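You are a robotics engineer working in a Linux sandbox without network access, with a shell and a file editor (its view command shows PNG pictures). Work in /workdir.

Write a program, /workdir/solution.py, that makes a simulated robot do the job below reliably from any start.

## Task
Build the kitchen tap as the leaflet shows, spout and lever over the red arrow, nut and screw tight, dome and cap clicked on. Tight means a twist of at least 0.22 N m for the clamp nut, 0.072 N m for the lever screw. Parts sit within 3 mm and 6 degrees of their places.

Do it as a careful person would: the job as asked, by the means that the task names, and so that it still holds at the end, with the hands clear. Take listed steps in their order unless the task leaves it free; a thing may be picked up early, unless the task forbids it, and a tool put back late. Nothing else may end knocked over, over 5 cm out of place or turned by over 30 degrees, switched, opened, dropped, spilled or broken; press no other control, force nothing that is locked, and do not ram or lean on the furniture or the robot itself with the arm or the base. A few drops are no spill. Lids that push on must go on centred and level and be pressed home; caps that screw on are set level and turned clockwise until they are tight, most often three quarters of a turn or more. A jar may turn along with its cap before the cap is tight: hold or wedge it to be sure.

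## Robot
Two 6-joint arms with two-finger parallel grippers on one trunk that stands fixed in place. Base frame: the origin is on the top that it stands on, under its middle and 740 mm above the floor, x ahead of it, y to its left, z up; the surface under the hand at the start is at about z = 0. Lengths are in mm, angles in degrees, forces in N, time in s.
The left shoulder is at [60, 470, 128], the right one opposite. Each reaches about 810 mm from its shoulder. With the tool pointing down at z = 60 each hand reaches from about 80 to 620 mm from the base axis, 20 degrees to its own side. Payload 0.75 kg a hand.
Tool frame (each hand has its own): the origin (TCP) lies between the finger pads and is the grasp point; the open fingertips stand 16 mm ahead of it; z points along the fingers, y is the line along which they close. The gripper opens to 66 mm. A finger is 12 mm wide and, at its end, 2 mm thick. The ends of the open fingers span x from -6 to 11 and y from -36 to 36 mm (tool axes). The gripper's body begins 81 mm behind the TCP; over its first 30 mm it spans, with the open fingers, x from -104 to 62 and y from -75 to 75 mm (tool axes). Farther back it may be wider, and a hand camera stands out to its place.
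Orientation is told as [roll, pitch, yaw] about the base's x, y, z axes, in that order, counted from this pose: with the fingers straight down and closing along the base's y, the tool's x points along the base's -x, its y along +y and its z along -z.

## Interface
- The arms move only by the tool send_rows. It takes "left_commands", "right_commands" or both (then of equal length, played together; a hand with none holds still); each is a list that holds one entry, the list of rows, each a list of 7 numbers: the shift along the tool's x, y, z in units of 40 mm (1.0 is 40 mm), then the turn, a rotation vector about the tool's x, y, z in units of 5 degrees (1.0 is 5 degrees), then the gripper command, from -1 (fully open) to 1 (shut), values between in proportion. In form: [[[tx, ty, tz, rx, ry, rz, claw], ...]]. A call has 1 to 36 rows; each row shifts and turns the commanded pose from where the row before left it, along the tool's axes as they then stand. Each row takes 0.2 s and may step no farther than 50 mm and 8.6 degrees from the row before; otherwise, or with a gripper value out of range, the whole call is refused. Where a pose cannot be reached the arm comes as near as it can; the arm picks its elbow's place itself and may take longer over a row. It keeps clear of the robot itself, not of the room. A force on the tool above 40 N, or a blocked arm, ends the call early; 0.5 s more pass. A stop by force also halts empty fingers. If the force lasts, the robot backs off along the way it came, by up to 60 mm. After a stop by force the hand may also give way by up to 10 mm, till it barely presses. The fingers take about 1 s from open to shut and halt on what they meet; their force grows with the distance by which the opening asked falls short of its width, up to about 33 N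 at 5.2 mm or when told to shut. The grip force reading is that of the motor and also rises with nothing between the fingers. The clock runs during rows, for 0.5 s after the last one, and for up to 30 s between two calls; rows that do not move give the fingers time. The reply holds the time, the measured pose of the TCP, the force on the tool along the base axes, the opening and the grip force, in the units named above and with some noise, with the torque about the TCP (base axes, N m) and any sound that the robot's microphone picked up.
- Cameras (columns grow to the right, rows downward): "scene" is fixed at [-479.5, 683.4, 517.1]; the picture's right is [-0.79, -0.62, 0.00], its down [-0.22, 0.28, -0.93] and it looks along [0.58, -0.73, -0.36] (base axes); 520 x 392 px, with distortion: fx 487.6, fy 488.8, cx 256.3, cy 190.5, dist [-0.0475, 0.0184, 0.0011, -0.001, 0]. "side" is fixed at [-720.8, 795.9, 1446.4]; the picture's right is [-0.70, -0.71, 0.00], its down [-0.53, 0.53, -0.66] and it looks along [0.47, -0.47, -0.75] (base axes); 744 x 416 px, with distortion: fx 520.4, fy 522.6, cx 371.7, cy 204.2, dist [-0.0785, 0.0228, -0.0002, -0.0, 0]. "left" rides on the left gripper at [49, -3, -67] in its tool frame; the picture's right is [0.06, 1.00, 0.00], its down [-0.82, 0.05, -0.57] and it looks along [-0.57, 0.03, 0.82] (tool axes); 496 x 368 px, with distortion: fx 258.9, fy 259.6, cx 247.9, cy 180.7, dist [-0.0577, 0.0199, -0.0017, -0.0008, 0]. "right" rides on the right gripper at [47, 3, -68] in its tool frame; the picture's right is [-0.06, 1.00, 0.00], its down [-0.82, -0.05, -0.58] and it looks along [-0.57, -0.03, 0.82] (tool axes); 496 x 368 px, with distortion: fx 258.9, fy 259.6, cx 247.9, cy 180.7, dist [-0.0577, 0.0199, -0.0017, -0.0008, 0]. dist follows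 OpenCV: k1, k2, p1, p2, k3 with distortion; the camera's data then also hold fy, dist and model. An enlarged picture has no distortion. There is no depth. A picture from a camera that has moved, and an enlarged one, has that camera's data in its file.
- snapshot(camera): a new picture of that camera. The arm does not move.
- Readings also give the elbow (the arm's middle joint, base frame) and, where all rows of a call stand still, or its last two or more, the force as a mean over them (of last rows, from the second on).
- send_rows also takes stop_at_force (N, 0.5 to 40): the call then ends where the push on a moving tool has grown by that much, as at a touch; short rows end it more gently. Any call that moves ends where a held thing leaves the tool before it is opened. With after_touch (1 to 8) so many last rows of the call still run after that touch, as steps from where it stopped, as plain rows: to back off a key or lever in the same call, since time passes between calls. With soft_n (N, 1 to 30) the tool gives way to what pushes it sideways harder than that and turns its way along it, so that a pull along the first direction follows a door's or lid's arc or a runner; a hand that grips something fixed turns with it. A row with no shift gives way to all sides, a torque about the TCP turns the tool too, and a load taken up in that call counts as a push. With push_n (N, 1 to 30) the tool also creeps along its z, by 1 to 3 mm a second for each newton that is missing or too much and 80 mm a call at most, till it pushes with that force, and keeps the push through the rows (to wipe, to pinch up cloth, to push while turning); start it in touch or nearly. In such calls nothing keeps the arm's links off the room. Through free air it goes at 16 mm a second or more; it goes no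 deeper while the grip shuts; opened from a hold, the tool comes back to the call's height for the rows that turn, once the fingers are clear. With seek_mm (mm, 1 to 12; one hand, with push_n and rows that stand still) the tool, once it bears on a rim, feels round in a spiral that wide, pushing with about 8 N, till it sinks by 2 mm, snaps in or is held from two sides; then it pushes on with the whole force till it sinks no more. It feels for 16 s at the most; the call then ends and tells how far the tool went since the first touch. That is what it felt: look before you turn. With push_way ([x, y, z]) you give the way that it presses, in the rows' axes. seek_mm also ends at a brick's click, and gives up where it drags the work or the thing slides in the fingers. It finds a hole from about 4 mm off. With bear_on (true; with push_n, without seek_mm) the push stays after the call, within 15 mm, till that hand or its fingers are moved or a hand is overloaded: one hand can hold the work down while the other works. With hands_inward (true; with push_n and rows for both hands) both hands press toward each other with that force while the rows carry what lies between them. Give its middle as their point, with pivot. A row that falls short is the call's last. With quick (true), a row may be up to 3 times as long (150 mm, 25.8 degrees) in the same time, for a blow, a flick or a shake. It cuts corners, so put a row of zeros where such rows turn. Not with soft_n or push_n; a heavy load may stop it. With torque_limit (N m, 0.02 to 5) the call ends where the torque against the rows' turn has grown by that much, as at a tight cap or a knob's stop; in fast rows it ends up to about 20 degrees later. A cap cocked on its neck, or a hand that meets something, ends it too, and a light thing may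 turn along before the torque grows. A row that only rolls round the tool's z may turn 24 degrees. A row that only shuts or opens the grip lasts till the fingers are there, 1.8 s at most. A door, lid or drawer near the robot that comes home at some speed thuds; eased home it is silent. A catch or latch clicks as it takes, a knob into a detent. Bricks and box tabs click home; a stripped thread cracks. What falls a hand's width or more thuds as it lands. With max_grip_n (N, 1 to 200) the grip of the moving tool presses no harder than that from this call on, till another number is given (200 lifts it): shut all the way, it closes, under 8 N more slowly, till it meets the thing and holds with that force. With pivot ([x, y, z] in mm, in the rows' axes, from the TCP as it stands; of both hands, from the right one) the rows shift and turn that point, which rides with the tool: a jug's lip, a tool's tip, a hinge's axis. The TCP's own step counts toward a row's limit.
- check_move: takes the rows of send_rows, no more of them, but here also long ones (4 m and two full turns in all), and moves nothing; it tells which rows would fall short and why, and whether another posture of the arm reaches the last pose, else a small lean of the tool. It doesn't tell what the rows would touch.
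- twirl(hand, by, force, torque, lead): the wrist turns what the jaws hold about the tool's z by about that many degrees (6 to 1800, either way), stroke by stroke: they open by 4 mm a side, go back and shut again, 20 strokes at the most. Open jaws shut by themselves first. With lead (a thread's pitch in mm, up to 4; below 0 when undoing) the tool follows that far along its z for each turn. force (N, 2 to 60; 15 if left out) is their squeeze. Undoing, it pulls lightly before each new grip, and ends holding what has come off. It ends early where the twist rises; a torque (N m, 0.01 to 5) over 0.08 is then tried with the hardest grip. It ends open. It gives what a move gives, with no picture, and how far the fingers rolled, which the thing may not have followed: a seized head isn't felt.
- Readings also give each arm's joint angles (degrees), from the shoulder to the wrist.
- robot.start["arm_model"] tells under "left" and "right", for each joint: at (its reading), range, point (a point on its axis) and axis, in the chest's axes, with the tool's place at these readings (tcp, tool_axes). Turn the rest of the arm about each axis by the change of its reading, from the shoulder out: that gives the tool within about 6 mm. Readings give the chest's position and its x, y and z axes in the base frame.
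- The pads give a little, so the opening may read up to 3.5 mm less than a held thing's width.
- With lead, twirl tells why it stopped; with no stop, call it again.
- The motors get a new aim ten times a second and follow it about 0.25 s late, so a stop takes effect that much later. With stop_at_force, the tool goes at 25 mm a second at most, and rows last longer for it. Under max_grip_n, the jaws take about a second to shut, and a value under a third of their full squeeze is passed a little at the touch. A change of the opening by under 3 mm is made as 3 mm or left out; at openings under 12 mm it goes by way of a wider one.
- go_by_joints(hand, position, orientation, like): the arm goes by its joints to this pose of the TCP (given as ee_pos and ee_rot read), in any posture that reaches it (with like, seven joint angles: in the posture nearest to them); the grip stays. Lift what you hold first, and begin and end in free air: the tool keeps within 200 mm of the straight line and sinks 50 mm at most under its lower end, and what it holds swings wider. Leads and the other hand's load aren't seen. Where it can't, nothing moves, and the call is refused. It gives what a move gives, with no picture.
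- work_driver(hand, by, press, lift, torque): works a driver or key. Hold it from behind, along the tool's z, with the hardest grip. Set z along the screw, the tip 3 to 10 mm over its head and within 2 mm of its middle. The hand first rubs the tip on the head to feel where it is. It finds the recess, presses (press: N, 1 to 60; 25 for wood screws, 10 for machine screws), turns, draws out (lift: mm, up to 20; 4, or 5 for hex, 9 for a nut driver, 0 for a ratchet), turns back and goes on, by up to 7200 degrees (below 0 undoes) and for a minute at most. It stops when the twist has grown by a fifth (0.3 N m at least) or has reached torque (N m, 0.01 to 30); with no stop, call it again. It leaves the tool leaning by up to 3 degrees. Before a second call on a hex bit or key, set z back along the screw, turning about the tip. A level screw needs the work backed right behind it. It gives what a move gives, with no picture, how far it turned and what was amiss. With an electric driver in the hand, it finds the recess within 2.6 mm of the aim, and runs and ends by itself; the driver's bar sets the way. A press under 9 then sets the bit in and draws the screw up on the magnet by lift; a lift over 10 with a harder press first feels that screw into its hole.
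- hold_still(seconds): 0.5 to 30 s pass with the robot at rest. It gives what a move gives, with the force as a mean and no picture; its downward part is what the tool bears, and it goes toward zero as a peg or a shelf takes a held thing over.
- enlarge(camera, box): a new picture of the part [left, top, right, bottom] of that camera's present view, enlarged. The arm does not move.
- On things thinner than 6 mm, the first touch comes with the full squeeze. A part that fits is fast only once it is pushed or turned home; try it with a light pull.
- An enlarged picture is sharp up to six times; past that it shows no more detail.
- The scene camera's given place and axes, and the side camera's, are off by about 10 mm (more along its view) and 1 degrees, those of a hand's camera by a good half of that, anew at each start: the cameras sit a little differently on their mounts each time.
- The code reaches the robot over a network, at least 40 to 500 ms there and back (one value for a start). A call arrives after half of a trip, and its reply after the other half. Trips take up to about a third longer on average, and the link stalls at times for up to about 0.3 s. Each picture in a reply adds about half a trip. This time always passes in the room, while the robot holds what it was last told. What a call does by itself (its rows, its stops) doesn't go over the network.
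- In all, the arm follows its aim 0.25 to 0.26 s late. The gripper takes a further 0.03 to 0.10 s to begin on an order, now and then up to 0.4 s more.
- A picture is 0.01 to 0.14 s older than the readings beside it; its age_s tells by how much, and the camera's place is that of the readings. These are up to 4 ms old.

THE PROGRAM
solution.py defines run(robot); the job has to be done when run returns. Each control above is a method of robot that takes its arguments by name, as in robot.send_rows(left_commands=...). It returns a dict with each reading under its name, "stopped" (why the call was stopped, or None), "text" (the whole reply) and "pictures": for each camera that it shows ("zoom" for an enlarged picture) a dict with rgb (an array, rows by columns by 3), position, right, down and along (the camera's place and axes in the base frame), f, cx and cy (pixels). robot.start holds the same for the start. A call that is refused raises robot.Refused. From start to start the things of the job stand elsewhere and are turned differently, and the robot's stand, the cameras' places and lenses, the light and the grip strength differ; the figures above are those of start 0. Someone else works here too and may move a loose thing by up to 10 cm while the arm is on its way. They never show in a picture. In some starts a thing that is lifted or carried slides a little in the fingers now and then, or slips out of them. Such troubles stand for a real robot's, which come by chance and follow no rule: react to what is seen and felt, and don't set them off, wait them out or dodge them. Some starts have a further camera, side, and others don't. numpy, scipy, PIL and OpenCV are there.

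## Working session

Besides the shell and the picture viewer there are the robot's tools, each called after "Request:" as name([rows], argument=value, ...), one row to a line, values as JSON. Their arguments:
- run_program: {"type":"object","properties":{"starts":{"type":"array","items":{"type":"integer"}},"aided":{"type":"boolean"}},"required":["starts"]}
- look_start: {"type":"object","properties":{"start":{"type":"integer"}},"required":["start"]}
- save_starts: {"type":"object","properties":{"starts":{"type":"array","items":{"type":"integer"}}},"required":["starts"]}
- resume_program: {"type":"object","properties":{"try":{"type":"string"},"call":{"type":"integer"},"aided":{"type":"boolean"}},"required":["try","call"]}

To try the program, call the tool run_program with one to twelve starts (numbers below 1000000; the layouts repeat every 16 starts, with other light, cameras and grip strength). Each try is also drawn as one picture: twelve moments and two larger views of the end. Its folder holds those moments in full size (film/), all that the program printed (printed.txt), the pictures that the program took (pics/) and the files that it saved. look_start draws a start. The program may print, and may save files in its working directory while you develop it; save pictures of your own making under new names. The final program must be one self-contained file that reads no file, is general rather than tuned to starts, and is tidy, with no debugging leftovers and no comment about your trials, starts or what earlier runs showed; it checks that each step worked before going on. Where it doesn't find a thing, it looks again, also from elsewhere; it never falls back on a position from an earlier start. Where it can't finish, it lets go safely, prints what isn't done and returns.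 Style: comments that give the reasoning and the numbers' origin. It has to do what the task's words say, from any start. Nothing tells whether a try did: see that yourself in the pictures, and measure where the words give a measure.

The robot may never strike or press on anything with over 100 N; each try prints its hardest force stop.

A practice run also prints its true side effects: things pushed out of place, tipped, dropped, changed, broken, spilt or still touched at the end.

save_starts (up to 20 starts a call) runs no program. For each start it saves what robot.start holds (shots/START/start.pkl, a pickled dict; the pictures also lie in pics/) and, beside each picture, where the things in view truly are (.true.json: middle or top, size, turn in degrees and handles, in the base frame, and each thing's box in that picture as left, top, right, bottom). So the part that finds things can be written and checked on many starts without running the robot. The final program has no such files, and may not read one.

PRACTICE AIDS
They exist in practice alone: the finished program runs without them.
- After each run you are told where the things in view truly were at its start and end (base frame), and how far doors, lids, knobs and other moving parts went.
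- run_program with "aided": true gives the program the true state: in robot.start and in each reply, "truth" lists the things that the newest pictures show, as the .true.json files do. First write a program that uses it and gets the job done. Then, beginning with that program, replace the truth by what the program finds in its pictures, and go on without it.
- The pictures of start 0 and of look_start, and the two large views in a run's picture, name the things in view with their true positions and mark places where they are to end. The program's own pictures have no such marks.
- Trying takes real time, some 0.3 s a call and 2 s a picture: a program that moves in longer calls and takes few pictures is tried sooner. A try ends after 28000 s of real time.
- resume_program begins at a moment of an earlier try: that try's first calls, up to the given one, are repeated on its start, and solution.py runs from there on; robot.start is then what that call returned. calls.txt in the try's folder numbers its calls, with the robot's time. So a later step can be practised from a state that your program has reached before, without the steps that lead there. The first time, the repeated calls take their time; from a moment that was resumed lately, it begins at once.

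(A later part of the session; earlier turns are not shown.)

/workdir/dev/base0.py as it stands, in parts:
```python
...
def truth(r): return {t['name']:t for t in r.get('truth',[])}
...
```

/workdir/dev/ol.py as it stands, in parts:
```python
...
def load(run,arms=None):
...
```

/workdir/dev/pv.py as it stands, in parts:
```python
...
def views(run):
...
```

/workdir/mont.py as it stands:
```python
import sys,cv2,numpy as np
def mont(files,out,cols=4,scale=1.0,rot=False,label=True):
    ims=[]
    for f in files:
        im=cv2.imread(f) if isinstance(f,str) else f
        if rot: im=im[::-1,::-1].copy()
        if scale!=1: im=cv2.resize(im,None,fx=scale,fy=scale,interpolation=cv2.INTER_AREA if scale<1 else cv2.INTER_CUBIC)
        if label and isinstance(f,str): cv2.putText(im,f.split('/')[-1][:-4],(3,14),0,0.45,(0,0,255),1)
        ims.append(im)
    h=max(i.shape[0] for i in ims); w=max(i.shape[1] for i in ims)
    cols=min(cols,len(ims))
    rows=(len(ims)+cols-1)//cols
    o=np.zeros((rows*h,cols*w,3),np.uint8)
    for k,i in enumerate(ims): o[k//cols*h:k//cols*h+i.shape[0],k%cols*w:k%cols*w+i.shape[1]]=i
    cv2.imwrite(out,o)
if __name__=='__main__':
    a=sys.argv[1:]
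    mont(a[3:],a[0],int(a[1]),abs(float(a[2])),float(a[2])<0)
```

```bash
cd /workdir && cat dev/dbg.py dev/aid.py dev/tr.py dev/x2.py dev/pv.py dev/ed.py dev/o.sh dev/s.sh dev/t.sh dev/tw.py build.py
```

```text
# ======== development only ========
import pickle, os, time, traceback
np.set_printoptions(precision=2, suppress=True, linewidth=220)
class D:
    f = None; clock = 0; n = 0; truth = {}; depth = 0; L = []; views = []; calls = 0; cell = None; text = ''; snaps = {}
def log(*a):
    if D.f is None: D.f = open('trace.txt', 'w')
    print(f'{D.clock:6.1f}', ' ' * D.depth, *a, file=D.f, flush=True)
def r1(v): return np.round(np.asarray(v, float), 1)
def ps(T): return f'{r1(T[:3, 3])} h{heading(T):.1f} l{lean(T):.1f}'
class Log:
    def __init__(s, robot):
        s.r = robot; s.start = robot.start; s.Refused = robot.Refused; s.add('start', {}, robot.start)
    def add(s, name, kw, r):
        q = {k: v for k, v in r.items() if k not in ('pictures', 'text')}
        q['pictures'] = {c: {k: v for k, v in p.items() if k != 'rgb'} for c, p in r.get('pictures', {}).items()}
        D.L.append((name, kw, q)); D.clock = r.get('clock', D.clock); D.calls += 1
        for t in r.get('truth', []): D.truth[t['name']] = t
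        if name not in ('start', 'enlarge', 'snapshot'):
            ex = [l for l in r['text'].split('\n') if not l.startswith(('left_', 'right_', 'chest', 'clock', 'stops so')) and 'joints allow' not in l]
            if ex: log('>>', name, ' | '.join(ex)[:420])
    def __getattr__(s, name):
        def f(**kw):
            c = D.cell
            if c: D.snaps[D.calls] = dict({a.side: (a.aim.copy(), a.opening, a.part and a.part.name, a.held) for a in c.arms}, places={p.name: T for p, T in c.places.items()}, done=[p.name for p in c.done])
            r = getattr(s.r, name)(**kw); s.add(name, kw, r); return r
        return f
def short(a):
    if isinstance(a, Arm): return a.side
    if isinstance(a, Part): return a.name
    if isinstance(a, Fit): return f'Fit({ps(a.pose)} s{a.share:.2f} n{a.count})'
    if isinstance(a, np.ndarray): return ps(a) if a.shape == (4, 4) else str(r1(a)) if a.size < 8 else '..'
    if isinstance(a, (float, np.floating)): return f'{a:.2f}'
    if isinstance(a, (int, bool, str, np.bool_, np.integer, type(None))): return str(a)
    if isinstance(a, tuple) and len(a) < 4: return '(' + ','.join(short(x) for x in a) + ')'
    return '.'
def trace(cls, *names, enter=True):
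    for name in names:
        def make(fn, name):
            def g(self, *a, **k):
                head = f'{name}({",".join(short(x) for x in a)})'
                if enter: log(head, f'#{D.calls}'); D.depth += 1
                try: r = fn(self, *a, **k)
                except Trouble as e: log('!!', name, e); raise
                finally: D.depth -= enter
                if not enter: log(head, '->', short(r))
                elif r is not None: log(name, '->', short(r))
                return r
            return g
        if hasattr(cls, name): setattr(cls, name, make(getattr(cls, name), name))
def draw(view, outline, T, camera=None, hidden=None, text='', im=None):
    o = Overlay(view, view.camera if camera is None else camera, outline, view.fingers() if hidden is None else hidden)
    im = view.rgb[:, :, ::-1].copy() if im is None else im
    _, at, _, _ = o.lay(T); _, found, _, cl = o.match(T, 2)
    for a, f, c in zip(at, found, cl): cv2.circle(im, tuple(np.round(a * 8).astype(int)), 7, (0, 255, 0) if c > 0 and np.linalg.norm(a - f) < 1.5 else (255, 0, 255), -1, cv2.LINE_AA, 3)
    cv2.putText(im, text, (3, 360), 0, .45, (0, 0, 255))
    return im
_picture = Arm.picture
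def picture(self, *a):
    v = _picture(self, *a); v.index = len(D.views)
    D.views.append(dict(side=self.side, q=v.q, width=v.width, f=v.f, centre=v.centre, clock=D.clock, truth=dict(D.truth), part=self.part and self.part.name, held=self.held))
    return v
Arm.picture = picture
_fit_part = fit_part
def fit_part(view, part, *a, **k):
    fit = _fit_part(view, part, *a, **k)
    log(f'fit v{view.index}', part.name, short(fit)); D.views[view.index].setdefault('fits', []).append((part.name, fit.pose, fit.share, fit.count))
    return fit
_nudge = Arm.nudge
def nudge(self, move, twist=(0, 0, 0), point=TIP, *a, **k):
    before = apply(self.tool, point); r = _nudge(self, move, twist, point, *a, **k)
    log('.', r1(move), r1(twist), 'got', r1(apply(self.tool, point) - before), 'at', r1(apply(self.tool, point)), 'F', np.round(self.force), 'M', np.round(self.moment, 2), 'w', self.width)
    return r
Arm.nudge = nudge
_settle = Arm.settle
def settle(self, T, point=TIP, *a, **k):
    n = D.calls; r = _settle(self, T, point, *a, **k); m = self.miss(T, point)
    log('settle', r, D.calls - n, r1(m[0]), r1(m[1])); return r
Arm.settle = settle
trace(Calibration, 'add_stand', 'add_fingers', enter=False)
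def save():
    c = D.cell
    pickle.dump(D.L, open('log.pkl', 'wb'))
    pickle.dump(dict(snaps=D.snaps, overviews=[v.index for v in c.overviews], details=[v.index for v in c.details], views=D.views, errors={a.side: a.errors for a in c.arms}, stand=c.calibration and c.stand, clutter=c.clutter,
                     places={p.name: T for p, T in c.places.items()}), open('state.pkl', 'wb'))
_init = Cell.__init__
def init(self, robot): D.cell = self; _init(self, robot)
Cell.__init__ = init
real_run = globals().get('run')
def run(robot):
    t = time.process_time()
    try: main(Log(robot))
    except Exception: log(traceback.format_exc()); print("CRASH", traceback.format_exc()[-100:])
    finally: log('cpu', round(time.process_time() - t)); save()
NAMES = {'base ring': (BASE_RING, (0, 0, 5)), 'tap spout': (SPOUT, (83, 0, 42.5)), 'slip ring': (SLIP_RING, (0, 0, 2.7)), 'tap cartridge': (CARTRIDGE, (-1.5, 0, 33)),
         'clamp nut': (NUT, (0, 0, 7)), 'dome cover': (DOME, (0, 0, 12.3)), 'tap lever': (LEVER, (33, 0, 9)), 'lever screw': (SCREW, (0, 0, -5)), 'lever cap': (CAP, (0, 0, 5.2))}
def true_pose(t): return shift(t['centre']) @ turn(Z * (t['yaw'] + 180)) @ turn(Y * t['tilt']) @ shift(-np.array(NAMES[t['name']][1], float))
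def refresh(c):
    c.robot.snapshot(camera='scene'); D.views.append(dict(side='scene', clock=D.clock))
    for n, (p, _) in NAMES.items():
        if p not in c.fitted and n in D.truth: c.places[p] = true_pose(D.truth[n])
def tr(part):
    t = [D.truth.get(n) for n, (p, _) in NAMES.items() if p is part][0]
    return t and (t['centre'], wrap(t['yaw'] + 180), t['tilt'], t['foot_top_z'])
def aided_survey(c):
    for n, (p, _) in NAMES.items():
        if n in D.truth: c.places[p] = true_pose(D.truth[n])
    d = np.array(D.truth['cross screwdriver']['centre']) * [1, 1, 0]; t = D.truth['leaflet']; s = c.stand[:3, 3]
    leaf = grid(np.arange(-210, 211, 8), 0, np.arange(0, 266, 8)); leaf[:, 1] = -97 + leaf[:, 2] * 0.5
    c.clutter = np.vstack([apply(shift(np.array(t['centre']) * [1, 1, 0]) @ turn(Z * t['yaw']), leaf), Prism(20, 0, 212, '').skin() + d, Prism(box(-22, 22, 45), 0, 70, '').skin() + d,
        Prism(box(-22, 22, 45), 0, 25, '').skin() + d + [0, 45, 0], Prism(box(-20, 20, 20), 0, 52, '').skin() + s + [65, 350, 0], Prism(box(-14, 14, 28), 0, 10, '').skin() + s + [-60, 260, 0]])
def peek(c, point=None, r=70):
    """the fixed scene camera, enlarged on the tap"""
    p = c.robot.start['pictures']['scene']; d = (apply(c.stand, Z * 130) if point is None else point) - p['position']; z = d @ p['along']
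    u = np.array([p['cx'] + p['f'] * (d @ p['right']) / z, p['cy'] + p['f'] * (d @ p['down']) / z]); h = max(r * p['f'] / z, 33) * np.array([1.33, 1]); S = np.array(p['rgb'].shape[1::-1])
    u = np.clip(u, h, S - h); c.robot.enlarge(camera='scene', box=[int(v) for v in (*(u - h), *(u + h))]); D.views.append(dict(side='scene', clock=D.clock)); log('peek', len(D.views) - 1)
def quick_scan():
    def scan(self, arm, spots):
        for spot in spots:
            self.travel(arm, next(self.clear_viewpoints(arm, np.r_[spot, 0], (365, 400), (24, 16)))); self.overviews.append(arm.picture((0, 0), (1, 1)))
    Cell.scan = scan
trace(Job, 'take', 'bring', 'set_down', 'let_go', 'put_on', 'tighten', 'straddle', 'pull_tight', 'recover', 'locate', 'tamp', 'align')
trace(Arm, 'press')
_grip = Arm.grip
def grip(self, *a, **k): _grip(self, *a, **k); log('grip', r1(a), k.get('max_grip_n', ''), 'w', self.width, 'F', np.round(self.force), 'tip', r1(apply(self.tool, TIP * Z)))
Arm.grip = grip
_sink = Arm.sink
def sink(self, T, point, step, force):
    n = D.calls; r = _sink(self, T, point, step, force); m = self.miss(T, point)
    log('sink', r1(apply(T, point)[2]), 'n', D.calls - n, 'miss', r1(m[0]), r1(m[1]), 'F', np.round(self.force)); return r
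Arm.sink = sink
_roll = Arm.roll
def roll(self, a, *b, **k):
    r = _roll(self, a, *b, **k); log('roll' if abs(a) > 5 else '. [roll]', r1(a), 'q6', r1(self.q[5]), 'tw', round(self.twist, 3), 'tip', r1(apply(self.tool, TIP * Z) - D.cell.stand[:3, 3]), 'F', np.round(self.force), 'w', self.width); return r
Arm.roll = roll
_ch = Handling.check_hold
def check_hold(self, arm):
    h = arm.held; r = _ch(self, arm); log('hold change', r1(to_six(inv(h) @ arm.held)), 'w', arm.width, 'true', tr(arm.part)); return r
Handling.check_hold = check_hold
_measure = Job.measure
def measure(self, part):
    try: r = _measure(self, part); log('RESULT', part.name, ps(r), tr(part), self.fitter.heard); return r
    except Trouble: log('RESULT', part.name, 'none', tr(part)); raise
Job.measure = measure
_install = Job.install
def install(self, part): log('=====', part.name, tr(part), f'#{D.calls}'); return _install(self, part)
Job.install = install
def locate(c, part):
    c.robot.snapshot(camera='scene'); D.views.append(dict(side='scene', clock=D.clock))
    name = [n for n, (p, _) in NAMES.items() if p is part][0]
    if part in c.last_seen:
        at = c.last_seen.pop(part) * [1, 1, 0]; arm = c.nearest(at)[0]; arm.opening = 66
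        c.travel(arm, next(c.clear_viewpoints(arm, at, (300,), (24, 12, 36)))); arm.picture((0, 0), (1, 1)); log('LOST', part.name, tr(part), len(D.views) - 1)
    T = c.places[part] = true_pose(D.truth[name])
    if part is SCREW:
        mid = part.corners.mean(0); at = apply(T, mid); arm = c.nearest(at)[0]
        c.travel(arm, next(c.clear_viewpoints(arm, at, (170,), (24, 12, 36))))
        gs = [shift((at - apply(g, mid)) * [1, 1, 0]) @ g for g in (turn(Z * yaw) @ part.rests[0] for yaw in range(0, 360, 12))]
        c.places[part] = fit_part(arm.look([at], 22), part, gs, 8, LYING).pose
Job.locate = locate; Job.survey = aided_survey
_lg = Job.let_go
def let_go(c, arm, *a):
    if arm.part in (SCREW, CAP) and arm.tool[2, 3] > 100: arm.look([apply(c.stand, Z * 168)], 22); log('pic', len(D.views) - 1, tr(arm.part))
    _lg(c, arm, *a)
Job.let_go = let_go
_st = Job.straddle
def straddle(c, part, T):
    _st(c, part, T)
    if part is SCREW: c.fitter.look([c.home(part)[:3, 3] + Z * 5], 25); log('pic', len(D.views) - 1, tr(part))
Job.straddle = straddle
def main(robot):
    c = Job(robot); c.persist = functools.partial(c.persist, tries=3); c.build()
    log('FINAL', [tr(p) for p in (SPOUT, LEVER, SCREW, CAP)])
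    for a in c.arms: c.park(a)
"""pv.py cols scale RUN idx[r].. RUN idx.. -> v/a.png: pictures by view index, with their fits drawn"""
from ol import *
def views(run):
    S=pickle.load(open(run+'/state.pkl','rb')); L=pickle.load(open(run+'/log.pkl','rb'))
    for c,p in L[0][2]['pictures'].items(): p['rgb']=cv2.imread(f'{run}/pics/000_{c}.png')[:,:,::-1]
    rb=Dummy(); rb.start=L[0][2]; arms={s:Arm(rb,s) for s in('left','right')}
    for s,a in arms.items(): a.set_errors(S['errors'][s])
    files=sorted([f for f in glob.glob(run+'/pics/*.png') if not os.path.basename(f).startswith('000')],key=lambda f:int(os.path.basename(f).split('_')[0])); out=[]
    for d,f in zip(S['views'],files):
        v=View.__new__(View); v.__dict__.update(d); v.rgb=np.ascontiguousarray(cv2.imread(f)[:,:,::-1]); v.arm=arms.get(d['side']); v.part=BYNAME.get(d.get('part')); v.size=np.array(v.rgb.shape[1::-1]); v.index=len(out); v.file=f; out.append(v)
    S['arms']=arms; S['robot']=rb
    return S,out
BYNAME={p.name:p for p in PARTS}
if __name__=='__main__':
    ims=[]
    if os.path.exists('v/a.png'): os.remove('v/a.png')
    for i in sys.argv[3:]:
        if '_' in i: S,vs=views('runs/'+i); run=i; continue
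        v=vs[int(i.rstrip('r'))]; im=v.rgb[:,:,::-1].copy()
        for n,T,s,c in ([] if i.endswith('r') else sorted(getattr(v,'fits',[]),key=lambda f:-f[2]*f[3])[:1]):
            if n in BYNAME: draw(v,BYNAME[n].outline,T,hidden=v.fingers(BYNAME[n]),im=im)
        cv2.putText(im,f'{run[9:]}:{v.index} t{v.clock:.0f}',(3,14),0,.5,(0,0,255)); ims.append(cv2.resize(im,(496,368)))
    mont(ims,'v/a.png',int(sys.argv[1]),float(sys.argv[2]))
def sub(f,a,b):
    f='/workdir/'+f; s=open(f).read(); assert s.count(a)==1,(f,a,s.count(a)); open(f,'w').write(s.replace(a,b))
#!/bin/bash
# o.sh RUNPREFIX: overview of results and troubles
for d in runs/$1*; do echo "## $d"; grep -E 'RESULT|!!|FINAL|crack|thud|Error|tamp\(|align\(|cpu|NOT' $d/trace.txt | awk '{k=$0; sub(/^ *[0-9.]+ +/,"",k); if ($2=="!!") {if ($1==t) next; t=$1} print}' | sed 's/  */ /g; s/\[ /[/g; s/ \]/]/g; s/\.0\([],)]\)/\1/g; s/RESULT //' | cut -c1-${W:-130}; done
#!/bin/bash
# s.sh RUN from-regex to-regex [full]: section of the trace
awk -v a="$2" -v b="$3" 'p==0 && $0~a {p=1} p==1 {print} p==1 && $0~b && !($0~a) {exit}' runs/$1/trace.txt | { if [ -z "$4" ]; then grep -v '^ *[0-9.]* *\. \['; else cat; fi; } | sed 's/  */ /g; s/\[ /[/g; s/ \]/]/g; s/\.0\([],)]\)/\1/g; s/\. / /g; s/\.\]/]/g; s/(the readings are from after the stop)//; s/the commanded pose is now the measured one//' | cut -c1-${W:-140}
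#!/bin/bash
# t.sh RUN t0 t1 [brief]
awk -v a=$2 -v b=$3 '$1+0>=a && $1+0<=b' runs/$1/trace.txt | { if [ -n "$4" ]; then grep -v '^ *[0-9.]* *\. \['; else cat; fi; } | sed 's/  */ /g; s/\[ /[/g; s/ \]/]/g' | cut -c1-${W:-200}
import sys,re,numpy as np
for run in sys.argv[1:]:
    print(run); on=False; seg=[]
    for l in open(f'/workdir/runs/{run}/trace.txt'):
        if 'tighten(' in l: print(l.strip()); on=True
        if not on: continue
        m=re.search(r'\[roll\] (\S+) q6 (\S+) tw (\S+)',l)
        if m: seg.append([float(x) for x in m.groups()])
        elif 'pull_tight ->' in l:
            s=np.array(seg); h=s[len(s)//2:]; lag=np.cumsum(s[:,0])+s[:,1]-s[0,1]-s[0,0]
            print('   pull',l.split()[-1],'n',len(s),'cmd %.1f got %.1f'%(s[1:,0].sum(),s[0,1]-s[-1,1]),'tw %.3f sd %.3f'%(h[:,2].mean(),h[:,2].std())); seg=[]
        elif re.search(r' roll \d',l): print('  ',' '.join(l.split()[:7]))
        elif ' pic ' in l or 'RESULT' in l: print('  ',' '.join(l.split())[:110])
import sys,glob
src=''.join(open(f).read() for f in sorted(glob.glob('/workdir/src/*.py')))
open('/workdir/dev/lib.py','w').write(src)
open('/workdir/solution.py','w').write(src+''.join('\n'+open('/workdir/dev/'+f).read() for f in sys.argv[1:]))
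```

```bash
cd /workdir && cat dev/ol.py dev/sv.py; bash dev/s.sh 023_start42 '===== spout' '===== slip' | head -120
```

```text
"""offline helpers on top of lib"""
import sys,os,glob,pickle
sys.path.insert(0,'/workdir/dev'); sys.path.insert(0,'/workdir')
import lib
from lib import *
from mont import mont
np.set_printoptions(precision=2,suppress=True,linewidth=200)
class Dummy: pass
def loadlog(run):
    L=pickle.load(open(run+'/log.pkl','rb'))
    files=sorted([f for f in glob.glob(run+'/pics/*.png') if not os.path.basename(f).startswith('000')],key=lambda f:int(os.path.basename(f).split('_')[0]))
    for c,p in L[0][2]['pictures'].items(): p['rgb']=cv2.imread(f'{run}/pics/000_{c}.png')[:,:,::-1]
    k=0
    for n,kw,r in L[1:]:
        for c,p in r.get('pictures',{}).items(): p['file']=files[k]; k+=1
    return L
def load(run,arms=None):
    L=loadlog(run); rb=Dummy(); rb.start=L[0][2]
    arms=arms or {s:Arm(rb,s) for s in('left','right')}; vs=[]
    for n,kw,r in L:
        if 'clock' in r:
            for a in arms.values(): a.read(r)
        if n=='enlarge' and kw['camera'] in arms:
            p=r['pictures']['zoom']; p['rgb']=cv2.imread(p['file'])[:,:,::-1]; v=View(arms[kw['camera']],p); v.file=p['file']; v.truth={t['name']:t for t in r.get('truth',[])}; vs.append(v)
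    return L,arms,vs
def draw(view,outline,T,camera=None,hidden=None,text='',im=None):
    o=Overlay(view,view.camera if camera is None else camera,outline,view.fingers() if hidden is None else hidden)
    im=view.rgb[:,:,::-1].copy() if im is None else im
    _,at,_,_=o.lay(T); _,found,_,cl=o.match(T,1.5)
    for a,f,c in zip(at,found,cl): cv2.circle(im,tuple(np.round(a*8).astype(int)),7,(0,255,0) if c>0 and np.linalg.norm(a-f)<1 else (255,0,255),-1,cv2.LINE_AA,3)
    cv2.putText(im,text,(3,14),0,.45,(0,0,255))
    return im
from pv import *
def screw_views():
    out=[]
    for run in sorted(glob.glob('runs/01[789]_*')):
        try: S,vs=views(run)
        except Exception as e: continue
        k=0
        for v in vs:
            f=[f for f in getattr(v,'fits',[]) if f[0]=='screw']
            if f and k<9 and (f[0][1][2,3]<20 or v.part is SCREW):
                v.run=run[5:]; v.T=f[0][1]; out.append(v); k+=1
    return out
if __name__=='__main__':
    for v in screw_views():
        t=v.truth['lever screw']; print(v.run,v.index,v.part is SCREW,(apply(v.T,[0,0,-5])-t['centre']).round(1),round(lean(v.T)),t['tilt'],[(round(f[2],2),f[3]) for f in v.fits][0])
 234.2 ===== spout ([417, 39, 28], -83, 14, [-39, 95]) #179
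 234.2 take(left,spout,[-0 -3.7 57.3] h90.0 l180) #180
 238.6 fit v91 spout Fit([407.9 130.3 4.5] h-82.3 l14.3 s0.89 n117)
 243.7 settle True 3 [-0.4 0.4 -0.9] [-0.1 -0.1 0.1]
 246.4 sink 45.2 n 3 miss [0.6 -0.6 0.8] [-0.4 -0.3 0] F [-1 2 1]
 248.0 grip [0] 200 w 49.9 F [0 -1 8] tip [405.7 119.5 43.3]
 249.7 fit v92 spout Fit([403.3 133.7 29.8] h-83.4 l14.9 s0.90 n87)
 249.7 hold change [-0.3 -0.6 -1.1 0.4 -0.3 -0.6] w 49.9 true ([414, 42, 52], -83, 15, [-17, 121])
 249.7 put_on(spout) #191
 261.4 fit v93 spout Fit([281.3 13.3 139.3] h88.8 l0.2 s0.87 n84)
 261.4 hold change [0.1 0.3 -1 0.2 0.2 -0.1] w 49.9 true ([279, 96, 184], 91, 0, [140, 227])
 267.0 settle False 5 [0.3 -0.2 0.2] [-0.2 -0.1 -0.2]
 267.0 fit v94 spout Fit([281.5 10.8 132.8] h90.1 l0.3 s0.85 n82)
 267.0 hold change [-0.2 -0.1 -0 -0.2 -0.3 -0] w 49.9 true ([277, 93, 178], 92, 0, [136, 221])
 276.8 sink 119.0 n 10 miss [-0 -0.1 1.6] [-0.6 -0.3 0.1] F [2 -4 1]
 287.1 sink 64.0 n 11 miss [-0.3 -0.5 1.5] [-0.5 -0.4 -0.2] F [2 -4 0]
 291.9 sink 57.0 n 5 miss [0 0.8 -0.1] [-0.2 -0.2 0.1] F [2 -6 13]
 291.9 let_go(left,45) #226
 294.5 grip [66] w 65.2 F [2 -8 4] tip [279.9 7.4 95.9]
 298.4 fit v95 spout Fit([281.2 10.3 58] h86.8 l1.4 s0.88 n65)
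 298.4 RESULT spout [-0.6 0.2 -1] h-3.2 l1.4 ([279, 94, 101], 91, 2, [54, 147]) 
 298.4 align(spout,-3.17) #231
 305.0 settle True 3 [-0.3 -0.3 -1.9] [-0.1 0 -0]
 307.8 sink 100.0 n 3 miss [-0.6 0.4 0.7] [-0 0.1 -0] F [1 -1 2]
 309.6 grip [0] 200 w 50.6 F [0 1 6] tip [285.7 10.9 97.7]
 311.4 let_go(left) #241
 313.9 grip [66] w 65.3 F [2 -6 6] tip [284.7 9.5 98.3]
 317.9 fit v96 spout Fit([281.5 10 58.2] h86.0 l1.4 s0.88 n64)
 317.9 RESULT spout [-0.8 -0.1 -0.8] h-4.0 l1.4 ([276, 94, 101], 93, 2, [55, 147]) 
 317.9 align(spout,-4.01) #246
 324.1 settle True 2 [0.1 -0.3 -1.2] [0.1 -0.3 -0.2]
 327.8 sink 100.2 n 4 miss [-0.1 -0 1] [0.4 -0 -0.1] F [1 -3 7]
 329.8 grip [0] 200 w 50.9 F [-1 2 2] tip [284.6 11 97.2]
 331.6 let_go(left) #256
 334.1 grip [66] w 64.6 F [2 -10 3] tip [280.4 6.8 96.6]
 338.2 fit v97 spout Fit([281.3 10.2 58.4] h84.9 l1.3 s0.85 n64)
 338.2 RESULT spout [-0.6 0.1 -0.6] h-5.1 l1.3 ([278, 94, 101], 91, 2, [54, 147]) 
 338.2 align(spout,-5.07) #261
 345.0 settle True 3 [-0.6 0.4 -0.7] [0 -0.2 0.1]
 347.8 sink 100.4 n 3 miss [-0 -0.9 1.1] [0 -0.2 -0.1] F [0 -2 3]
 349.5 grip [0] 200 w 50.9 F [-1 1 2] tip [285 11.1 99.2]
 353.3 let_go(left) #273
 355.8 grip [66] w 65.3 F [3 -5 4] tip [283.8 10.5 98.4]
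 359.8 fit v98 spout Fit([281.4 10 58.4] h88.7 l1.4 s0.89 n64)
 359.8 RESULT spout [-0.8 0 -0.6] h-1.3 l1.4 ([271, 93, 101], 96, 2, [55, 147]) 
 359.8 ===== slip ring ([215, 270, 15], 90, 0, [12, 17]) #278
```

```bash
cd /workdir && export OMP_NUM_THREADS=1; bash dev/s.sh 023_start45 '===== spout' '===== slip' | grep -E 'fit|RESULT'; bash dev/s.sh 023_start33 '===== spout' '===== slip' | grep -E 'fit|RESULT'; grep -E 'fit .* spout|not where' runs/023_start43/trace.txt | head; grep -E 'fit .* screw|not where' runs/023_start45/trace.txt | head -20; python3 dev/pv.py 2 1 023_start42 95 96 97 98
```

```text
 265.6 fit v91 spout Fit([388.5 227.1 5.1] h-82.3 l13.8 s0.85 n112)
 277.8 fit v92 spout Fit([383.3 232.7 29.7] h-82.1 l14.4 s0.80 n79)
 290.0 fit v93 spout Fit([282.1 13.3 157.6] h90.5 l2.5 s0.84 n83)
 293.4 fit v94 spout Fit([280.8 11.6 134.3] h90.5 l0.3 s0.83 n82)
 326.7 fit v95 spout Fit([280.6 11.3 58.3] h85.6 l1.6 s0.80 n57)
 326.7 RESULT spout [-0.4 0.1 -0.7] h-5.0 l1.6 ([280, 94, 101], 90, 2, [54, 147]) 
 348.3 fit v96 spout Fit([280.6 11.3 58.1] h83.7 l1.6 s0.81 n56)
 348.3 RESULT spout [-0.4 0.1 -0.9] h-7.0 l1.6 ([279, 94, 101], 90, 2, [54, 147]) 
 374.1 fit v97 spout Fit([280.7 11.3 58.1] h88.4 l1.4 s0.84 n59)
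 374.1 RESULT spout [-0.4 0 -0.9] h-2.2 l1.4 ([272, 93, 101], 96, 2, [55, 147]) 
 202.8 fit v91 spout Fit([482.5 315.5 4.6] h-137.1 l14.0 s0.83 n111)
 218.6 fit v92 spout Fit([479.2 318.7 31.7] h-136.2 l13.8 s0.93 n99)
 226.5 fit v93 spout Fit([332 63.6 156.1] h90.5 l2.4 s0.90 n96)
 231.1 fit v94 spout Fit([330.1 61.7 132.4] h90.0 l0.3 s0.88 n94)
 260.9 fit v95 spout Fit([331.5 60.6 57.8] h93.9 l1.6 s0.77 n71)
 260.9 RESULT spout [-0.5 -0.2 -1.2] h3.8 l1.6 ([332, 144, 101], 88, 2, [54, 147]) 
 281.7 fit v96 spout Fit([331.6 60.8 57.8] h93.2 l1.6 s0.75 n69)
 281.7 RESULT spout [-0.3 -0.3 -1.2] h3.2 l1.6 ([333, 144, 101], 88, 2, [54, 147]) 
 302.9 fit v97 spout Fit([331.5 60.7 57.7] h94.3 l1.7 s0.78 n72)
 302.9 RESULT spout [-0.4 -0.2 -1.3] h4.3 l1.7 ([332, 144, 101], 89, 2, [54, 147]) 
 323.5 fit v98 spout Fit([331.8 61.3 57.3] h90.4 l0.9 s0.87 n81)
 323.5 RESULT spout [0.2 -0.5 -1.7] h0.4 l0.9 ([331, 144, 101], 89, 2, [54, 147]) 
 287.3   fit v91 spout Fit([237.5 293.1  19.4] h65.7 l16.2 s0.26 n32)
 287.3   !! take the spout is not where it was
 297.6   fit v94 spout Fit([237.6 293.1  20. ] h65.6 l16.2 s0.25 n31)
 297.6   !! take the spout is not where it was
 307.6   fit v97 spout Fit([237.3 293.4  20. ] h65.8 l16.2 s0.28 n35)
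 307.6   !! take the spout is not where it was
    raise Trouble(f"the {part.name} is not where it was")
<run_path>.Trouble: the spout is not where it was
1099.0  fit v148 screw Fit([186.7  41.    4.6] h96.2 l80.1 s0.46 n46)
1102.9    fit v149 screw Fit([186.4  41.1   4.4] h99.2 l80.1 s0.36 n31)
1102.9    !! take the screw is not where it was
1102.9   !! bring the screw is not where it was
1112.6  fit v152 screw Fit([186.9  41.    4.3] h94.4 l80.0 s0.41 n36)
1116.6    fit v153 screw Fit([186.6  41.4   4.1] h99.7 l80.0 s0.37 n32)
1116.6    !! take the screw is not where it was
1116.6   !! bring the screw is not where it was
1126.4  fit v156 screw Fit([187.3  41.3   4.2] h94.5 l79.9 s0.44 n38)
1130.6    fit v157 screw Fit([186.9  40.9   4.2] h98.6 l79.9 s0.44 n38)
1130.6    !! take the screw is not where it was
1130.6   !! bring the screw is not where it was
    raise Trouble(f"the {part.name} is not where it was")
<run_path>.Trouble: the screw is not where it was
```

View /workdir/v/a.png

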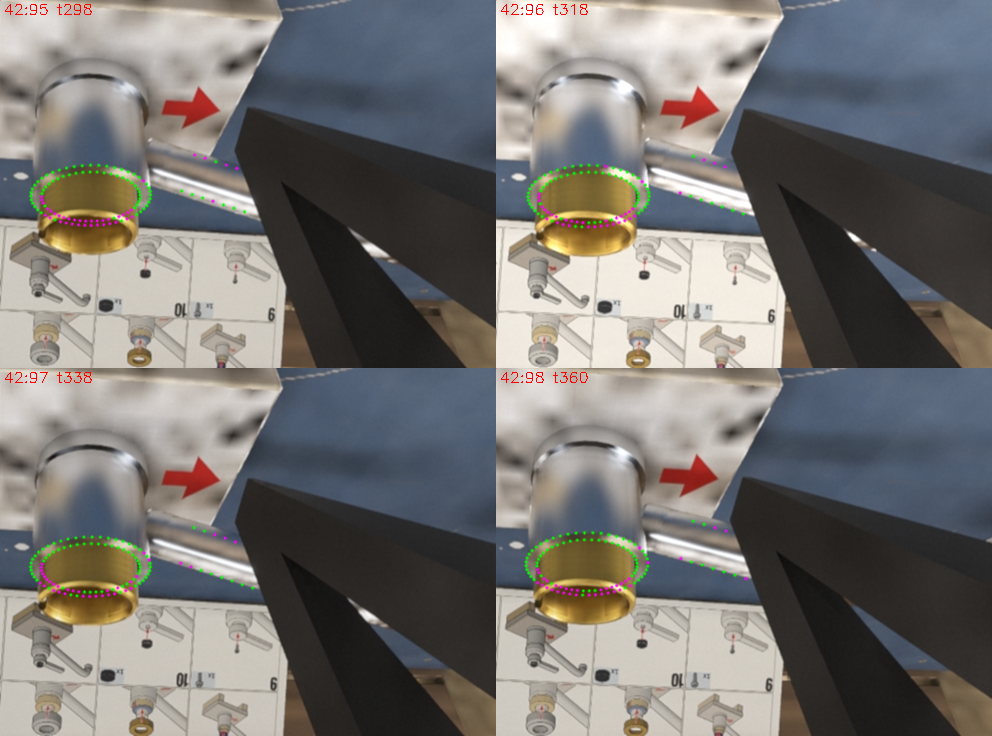

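```bash
cd /workdir && export OMP_NUM_THREADS=1; python3 dev/pv.py 2 1 023_start43 91 023_start45 148 149 157r
```

```text
(no output)
```

View /workdir/v/a.png

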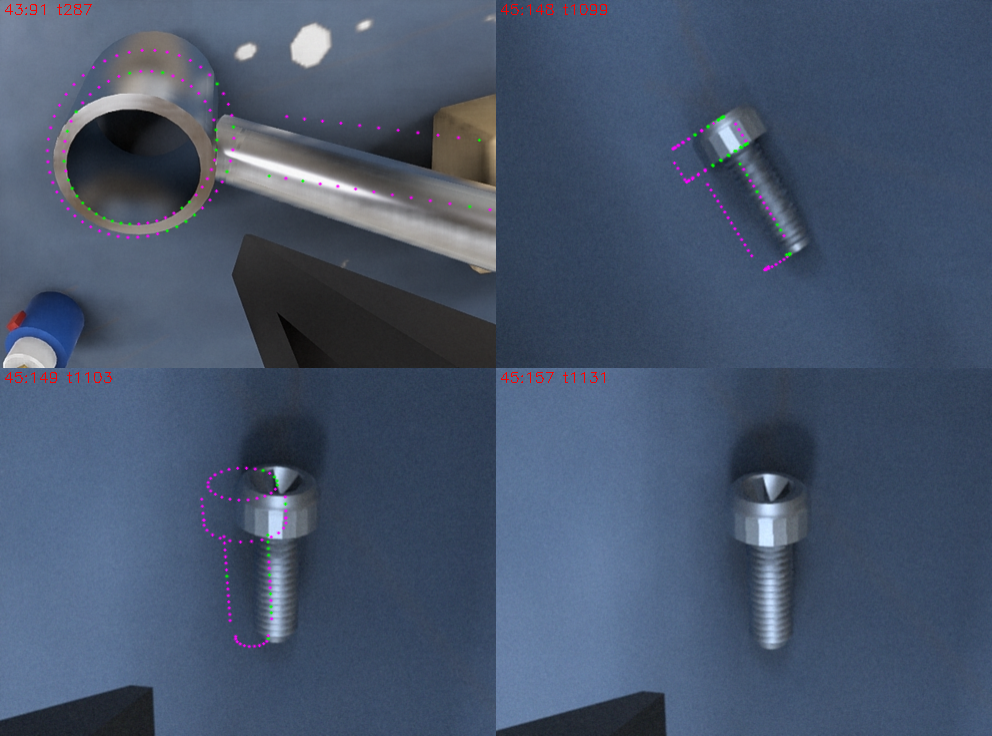

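```bash
cd /workdir && export OMP_NUM_THREADS=1; grep '===== spout' runs/023_start43/trace.txt | head -2; python3 - <<'E'
import sys; sys.path.insert(0,'dev')
from pv import *
S,vs=views('runs/023_start43'); print(S['overviews'],S['details'])
for n,t in vs[91].truth.items(): print(n,{k:v for k,v in t.items() if k!='name'})
mont([vs[i].rgb[:,:,::-1] for i in S['overviews'][:12]],'v/a.png',4,0.8)
E
```

```text
 282.9  ===== spout ([280.0, 373.0, 43.0], 66.0, 16, [-12.0, 97.0]) #179
 292.6  ===== spout ([280.0, 373.0, 43.0], 66.0, 16, [-12.0, 97.0]) #185
[0, 5, 10, 15, 20, 25, 30, 35, 42, 44, 46, 48, 50, 52, 55, 57, 59, 61, 63, 65, 67, 69, 71, 73, 75, 77, 79, 81, 83] [1, 2, 3, 4, 6, 7, 8, 9, 11, 12, 13, 14, 16, 17, 18, 19, 21, 22, 23, 24, 26, 27, 28, 29, 31, 32, 33, 34, 36, 37, 38, 39]
base ring {'centre': [229.0, 60.0, 55.0], 'size': [54.0, 54.0, 10.0], 'yaw': -121.0, 'tilt': 0, 'foot_top_z': [50.0, 60.0]}
tap spout {'centre': [280.0, 373.0, 43.0], 'size': [216.0, 50.0, 85.0], 'yaw': -114.0, 'tilt': 16, 'foot_top_z': [-12.0, 97.0]}
slip ring {'centre': [165.0, 320.0, 15.0], 'size': [50.0, 50.0, 5.0], 'yaw': -90.0, 'tilt': 0, 'foot_top_z': [12.0, 17.0]}
tap cartridge {'centre': [328.0, 216.0, 33.0], 'size': [38.0, 35.0, 66.0], 'yaw': -160.0, 'tilt': 0, 'foot_top_z': [0.0, 66.0]}
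tap lever {'centre': [94.0, -293.0, 7.0], 'size': [103.0, 37.0, 18.0], 'yaw': 159.0, 'tilt': 6, 'foot_top_z': [-7.0, 22.0]}
clamp nut {'centre': [341.0, 22.0, 7.0], 'size': [47.0, 47.0, 14.0], 'yaw': 124.0, 'tilt': 0, 'foot_top_z': [0.0, 14.0]}
dome cover {'centre': [100.0, -11.0, 12.0], 'size': [54.0, 54.0, 25.0], 'yaw': -22.0, 'tilt': 0, 'foot_top_z': [0.0, 25.0]}
lever screw {'centre': [448.0, -108.0, 3.0], 'size': [9.0, 9.0, 18.0], 'yaw': 2.0, 'tilt': 80, 'foot_top_z': [-4.0, 11.0]}
lever cap {'centre': [520.0, -71.0, 5.0], 'size': [22.0, 22.0, 10.0], 'yaw': -133.0, 'tilt': 0, 'foot_top_z': [0.0, 11.0]}
cross screwdriver {'centre': [359.0, -184.0, 106.0], 'size': [204.0, 34.0, 31.0], 'yaw': 92.0, 'tilt': 88, 'foot_top_z': [4.0, 209.0], 'handles': [[360.0, -187.0, 163.0]]}
leaflet {'centre': [531.0, 196.0, 133.0], 'size': [420.0, 193.0, 265.0], 'yaw': -84.0, 'tilt': 0, 'foot_top_z': [0.0, 265.0]}
```

View /workdir/v/a.png

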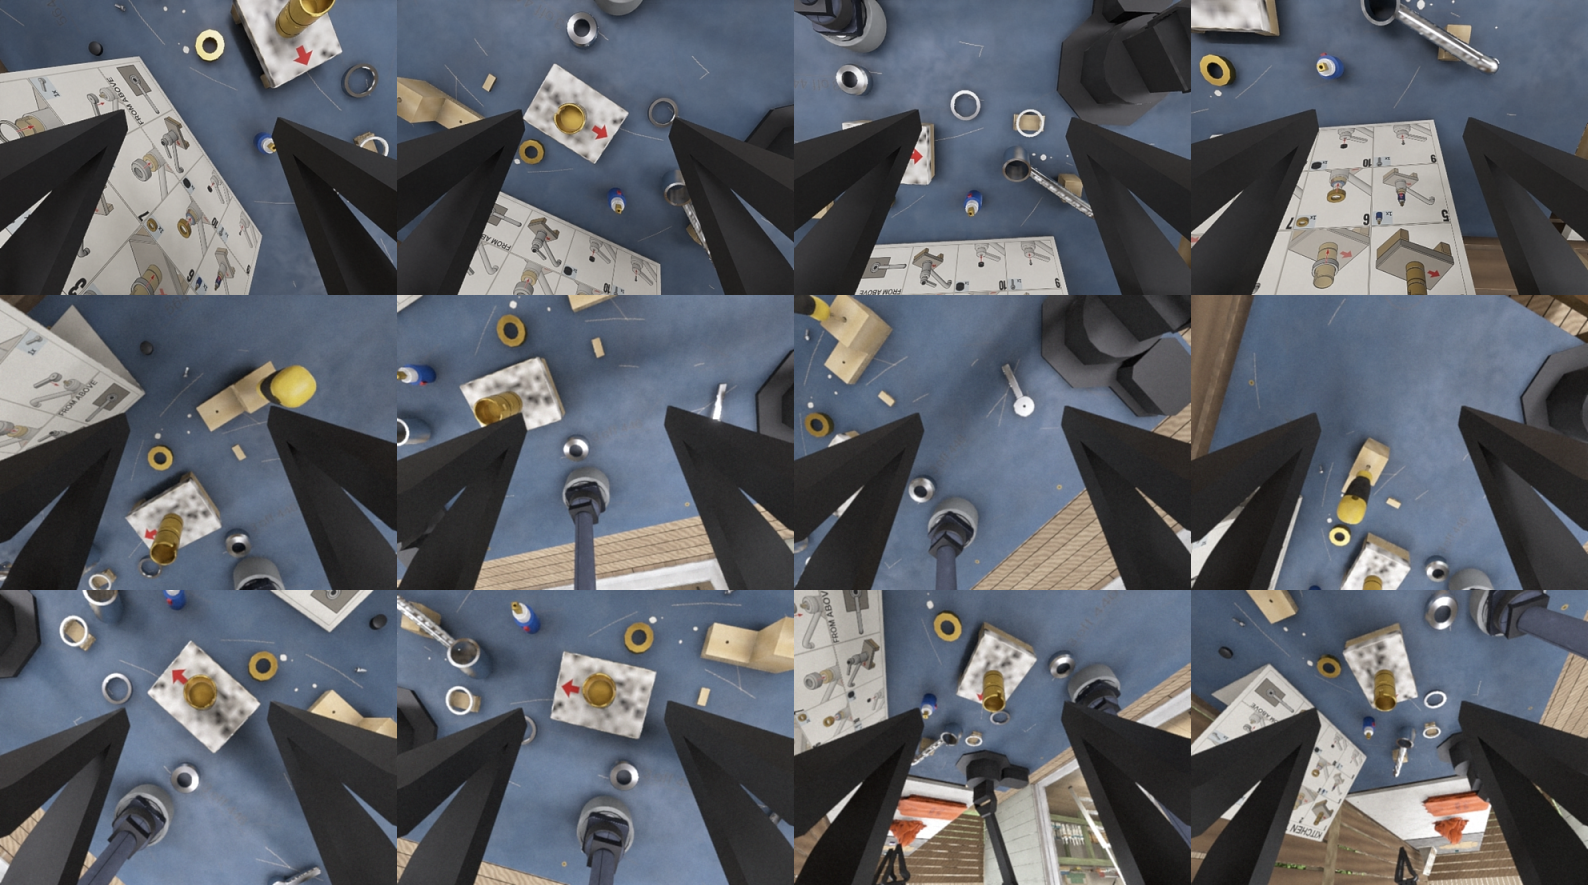

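```bash
cd /workdir && export OMP_NUM_THREADS=1; grep -H LOST runs/0*/trace.txt | sed 's/runs\///; s/\/trace.txt//; s/  */ /g; s/\.0\([],)]\)/\1/g' | awk '{k=$1 $4 $5 $6 $7; if (k!=p) print; p=k}' | cut -c1-110; python3 - <<'E'
import json,glob
for k in range(16):
    T={}
    for f in glob.glob(f'shots/{k}/pics/*.true.json'):
        j=json.load(open(f)); 
        for t in (j if isinstance(j,list) else j.get('things',j.get('truth',[]))): T[t['name']]=t
    print(k,' | '.join(f"{n.split()[-1][:4]} {int(t['centre'][0])},{int(t['centre'][1])},{int(t['centre'][2])}"+(f" t{t['tilt']}" if t['tilt'] else '') for n,t in sorted(T.items()) if n not in('cross screwdriver',)), T['leaflet']['yaw'] if 'leaflet' in T else '')
E
```

```text
017_start16: 289.9 LOST slip ring ([230, 61, 109], 105, 2, [106, 113]) 46
017_start19: 318.9 LOST slip ring ([280, 11, 109], -61, 2, [106, 113]) 51
017_start22: 294.6 LOST slip ring ([330, 60, 109], -60, 2, [106, 113]) 50
017_start28: 295.2 LOST slip ring ([280, 11, 109], 120, 2, [106, 113]) 46
018_start19: 176.2 LOST base ring ([149, 96, 5], 30, 0, [0, 10]) 36
018_start19: 622.5 LOST dome ([159, -267, 12], -151, 0, [0, 25]) 74
018_start22: 303.2 LOST cartridge ([255, -269, 33], -5, 0, [0, 66]) 50
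018_start28: 570.0 LOST dome ([121, -103, 12], -178, 0, [0, 25]) 63
019_start19: 896.2 LOST screw ([496, -145, 3], 38, 80, [-4, 11]) 102
019_start22: 790.6 LOST screw ([276, 205, 3], -20, 80, [-4, 11]) 97
022_start19: 553.8 LOST clamp nut ([150, 45, 7], 135, 0, [0, 14]) 70
022_start19:1189.1 LOST cap ([280, 11, 169], 164, 2, [163, 175]) 126
022_start19:1271.0 LOST cap ([280, 11, 169], -65, 2, [163, 175]) 137
022_start28: 361.1 LOST cartridge ([424, 121, 33], -160, 0, [0, 66]) 52
022_start28: 719.1 LOST dome ([205, -205, 12], -177, 0, [0, 25]) 75
023_start19: 230.1 LOST base ring ([95, 111, 5], 29, 0, [0, 10]) 93
023_start19: 593.9 LOST clamp nut ([146, 47, 7], 135, 0, [0, 14]) 127
023_start23: 229.2 LOST base ring ([437, 165, 5], -73, 0, [0, 10]) 87
023_start34: 260.0 LOST spout ([457, 122, 28], 91, 14, [-39, 95]) 99
023_start34: 791.9 LOST lever ([233, -91, 9], -77, 0, [0, 18]) 142
023_start34:1827.2 LOST cap ([464, -379, 5], -49, 0, [0, 11]) 182
023_start42: 431.4 LOST cartridge ([261, -144, 33], -159, 0, [0, 66]) 108
023_start43: 294.9 LOST spout ([280, 373, 43], 66, 16, [-12, 97]) 93
023_start45: 467.6 LOST cartridge ([482, -234, 33], -9, 0, [0, 66]) 107
023_start45: 502.2 LOST cartridge ([480, -236, 33], -39, 0, [0, 66]) 111
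023_start45:1110.2 LOST screw ([190, 36, 3], 152, 80, [-4, 11]) 151
023_start45:1123.9 LOST screw ([190, 36, 3], 152, 80, [-4, 11]) 155
023_start46: 689.2 LOST lever ([161, 34, 7], 66, 6, [-7, 22]) 130
0 ring 141,1,5 | nut 339,98,7 | cove 39,-275,12 | leaf 508,70,133 | cap 241,-255,5 | scre 152,98,4 t79 | ring 165,322,15 | cart 228,-172,33 | leve 315,-24,7 t6 | spou 290,313,43 -84.0
1 ring 449,60,5 | nut 355,-299,7 | cove 86,-201,12 | leaf 651,108,133 | cap 319,-86,5 | scre 198,-181,3 t80 | ring 265,320,15 | cart 244,-265,33 | leve 430,-74,7 t6 | spou 414,252,28 t14 -91.0
2 ring 159,105,5 | nut 383,-225,7 | cove 211,-181,12 | leaf 625,129,133 | cap 455,-282,5 | scre 300,176,4 t79 | ring 265,320,15 | cart 409,-65,33 | leve 295,-122,7 t6 | spou 444,126,28 t14 -84.0
3 ring 215,-122,5 | nut 261,-264,7 | cove 159,-267,12 | leaf 606,102,133 | cap 173,-32,5 | scre 459,-76,3 t80 | ring 215,270,15 | cart 496,-186,33 | leve 361,-100,7 t6 | spou 373,119,28 t14 -91.0
4 ring 98,230,5 | nut 149,-127,7 | cove 57,-249,12 | leaf 611,69,133 | cap 369,-105,5 | ring 215,270,15 | cart 193,91,33 | leve 295,-158,9 | spou 349,307,28 t14 -86.0
5 ring 145,248,5 | nut 446,-4,7 | cove 195,-57,12 | leaf 638,114,133 | cap 204,-339,5 | ring 265,270,15 | cart 255,-250,33 | leve 383,-240,7 t6 | spou 409,275,43 -97.0
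6 ring 119,128,5 | nut 416,-362,7 | cove 568,-224,12 | leaf 616,127,133 | cap 330,178,5 | scre 276,205,3 t80 | ring 270,320,15 | cart 250,-169,33 | leve 90,-310,7 t6 | spou 425,263,28 t14 -96.0
7 ring 422,100,5 | nut 276,-249,7 | cove 145,-238,12 | leaf 588,155,133 | cap 399,-21,5 | scre 429,-336,3 t80 | ring 215,270,15 | cart 117,-25,33 | leve 497,-147,7 t6 | spou 340,263,43 -86.0
8 ring 185,371,5 | nut 282,-297,7 | cove 118,-218,12 | leaf 577,125,133 | cap 222,-132,5 | scre 276,-121,3 t80 | ring 215,270,15 | cart 161,48,33 | leve 264,-418,7 t6 | spou 333,209,28 t14 -81.0
9 ring 292,344,5 | nut 175,-65,7 | cove 155,-220,12 | leaf 550,299,133 | cap 493,-64,5 | scre 113,9,3 t80 | ring 210,318,15 | cart 132,116,33 | leve 260,-263,7 t6 | spou 343,174,28 t14 -81.0
10 ring 82,176,5 | nut 72,-114,7 | cove 503,-299,12 | leaf 606,30,133 | cap 357,-112,5 | scre 306,-267,3 t80 | ring 215,270,15 | cart 303,-216,33 | leve 49,-270,7 t6 | spou 417,39,28 t14 -93.0
11 ring 137,196,5 | nut 341,22,7 | cove 100,-11,12 | leaf 531,196,133 | cap 520,-71,5 | scre 448,-108,3 t80 | ring 165,320,15 | cart 328,216,33 | leve 94,-293,7 t6 | spou 280,373,43 t16 -84.0
12 ring 155,192,5 | nut 366,-356,7 | cove 217,-118,12 | leaf 596,130,133 | cap 345,-255,5 | scre 195,-7,3 t80 | ring 215,270,15 | cart 426,117,33 | leve 397,-16,7 t6 | spou 340,263,43 -83.0
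13 ring 297,250,5 | nut 513,-104,7 | cove 168,-186,12 | leaf 580,179,133 | cap 224,-369,5 | scre 190,36,3 t80 | ring 215,270,15 | cart 483,-234,33 | leve 298,-121,9 | spou 400,134,28 t14 -97.0
14 ring 154,236,5 | nut 359,25,7 | cove 246,-144,12 | leaf 604,63,133 | cap 402,-53,5 | scre 469,-13,3 t80 | ring 215,270,15 | cart 166,-90,33 | leve 317,-387,7 t6 | spou 400,183,28 t14 -93.0
15 ring 379,204,5 | nut 377,-58,7 | cove 184,-150,12 | leaf 611,25,133 | cap 218,-428,5 | scre 345,-210,3 t80 | ring 215,270,15 | cart 476,-57,33 | leve 452,-377,7 t6 | spou 63,210,28 t14 -90.0
```

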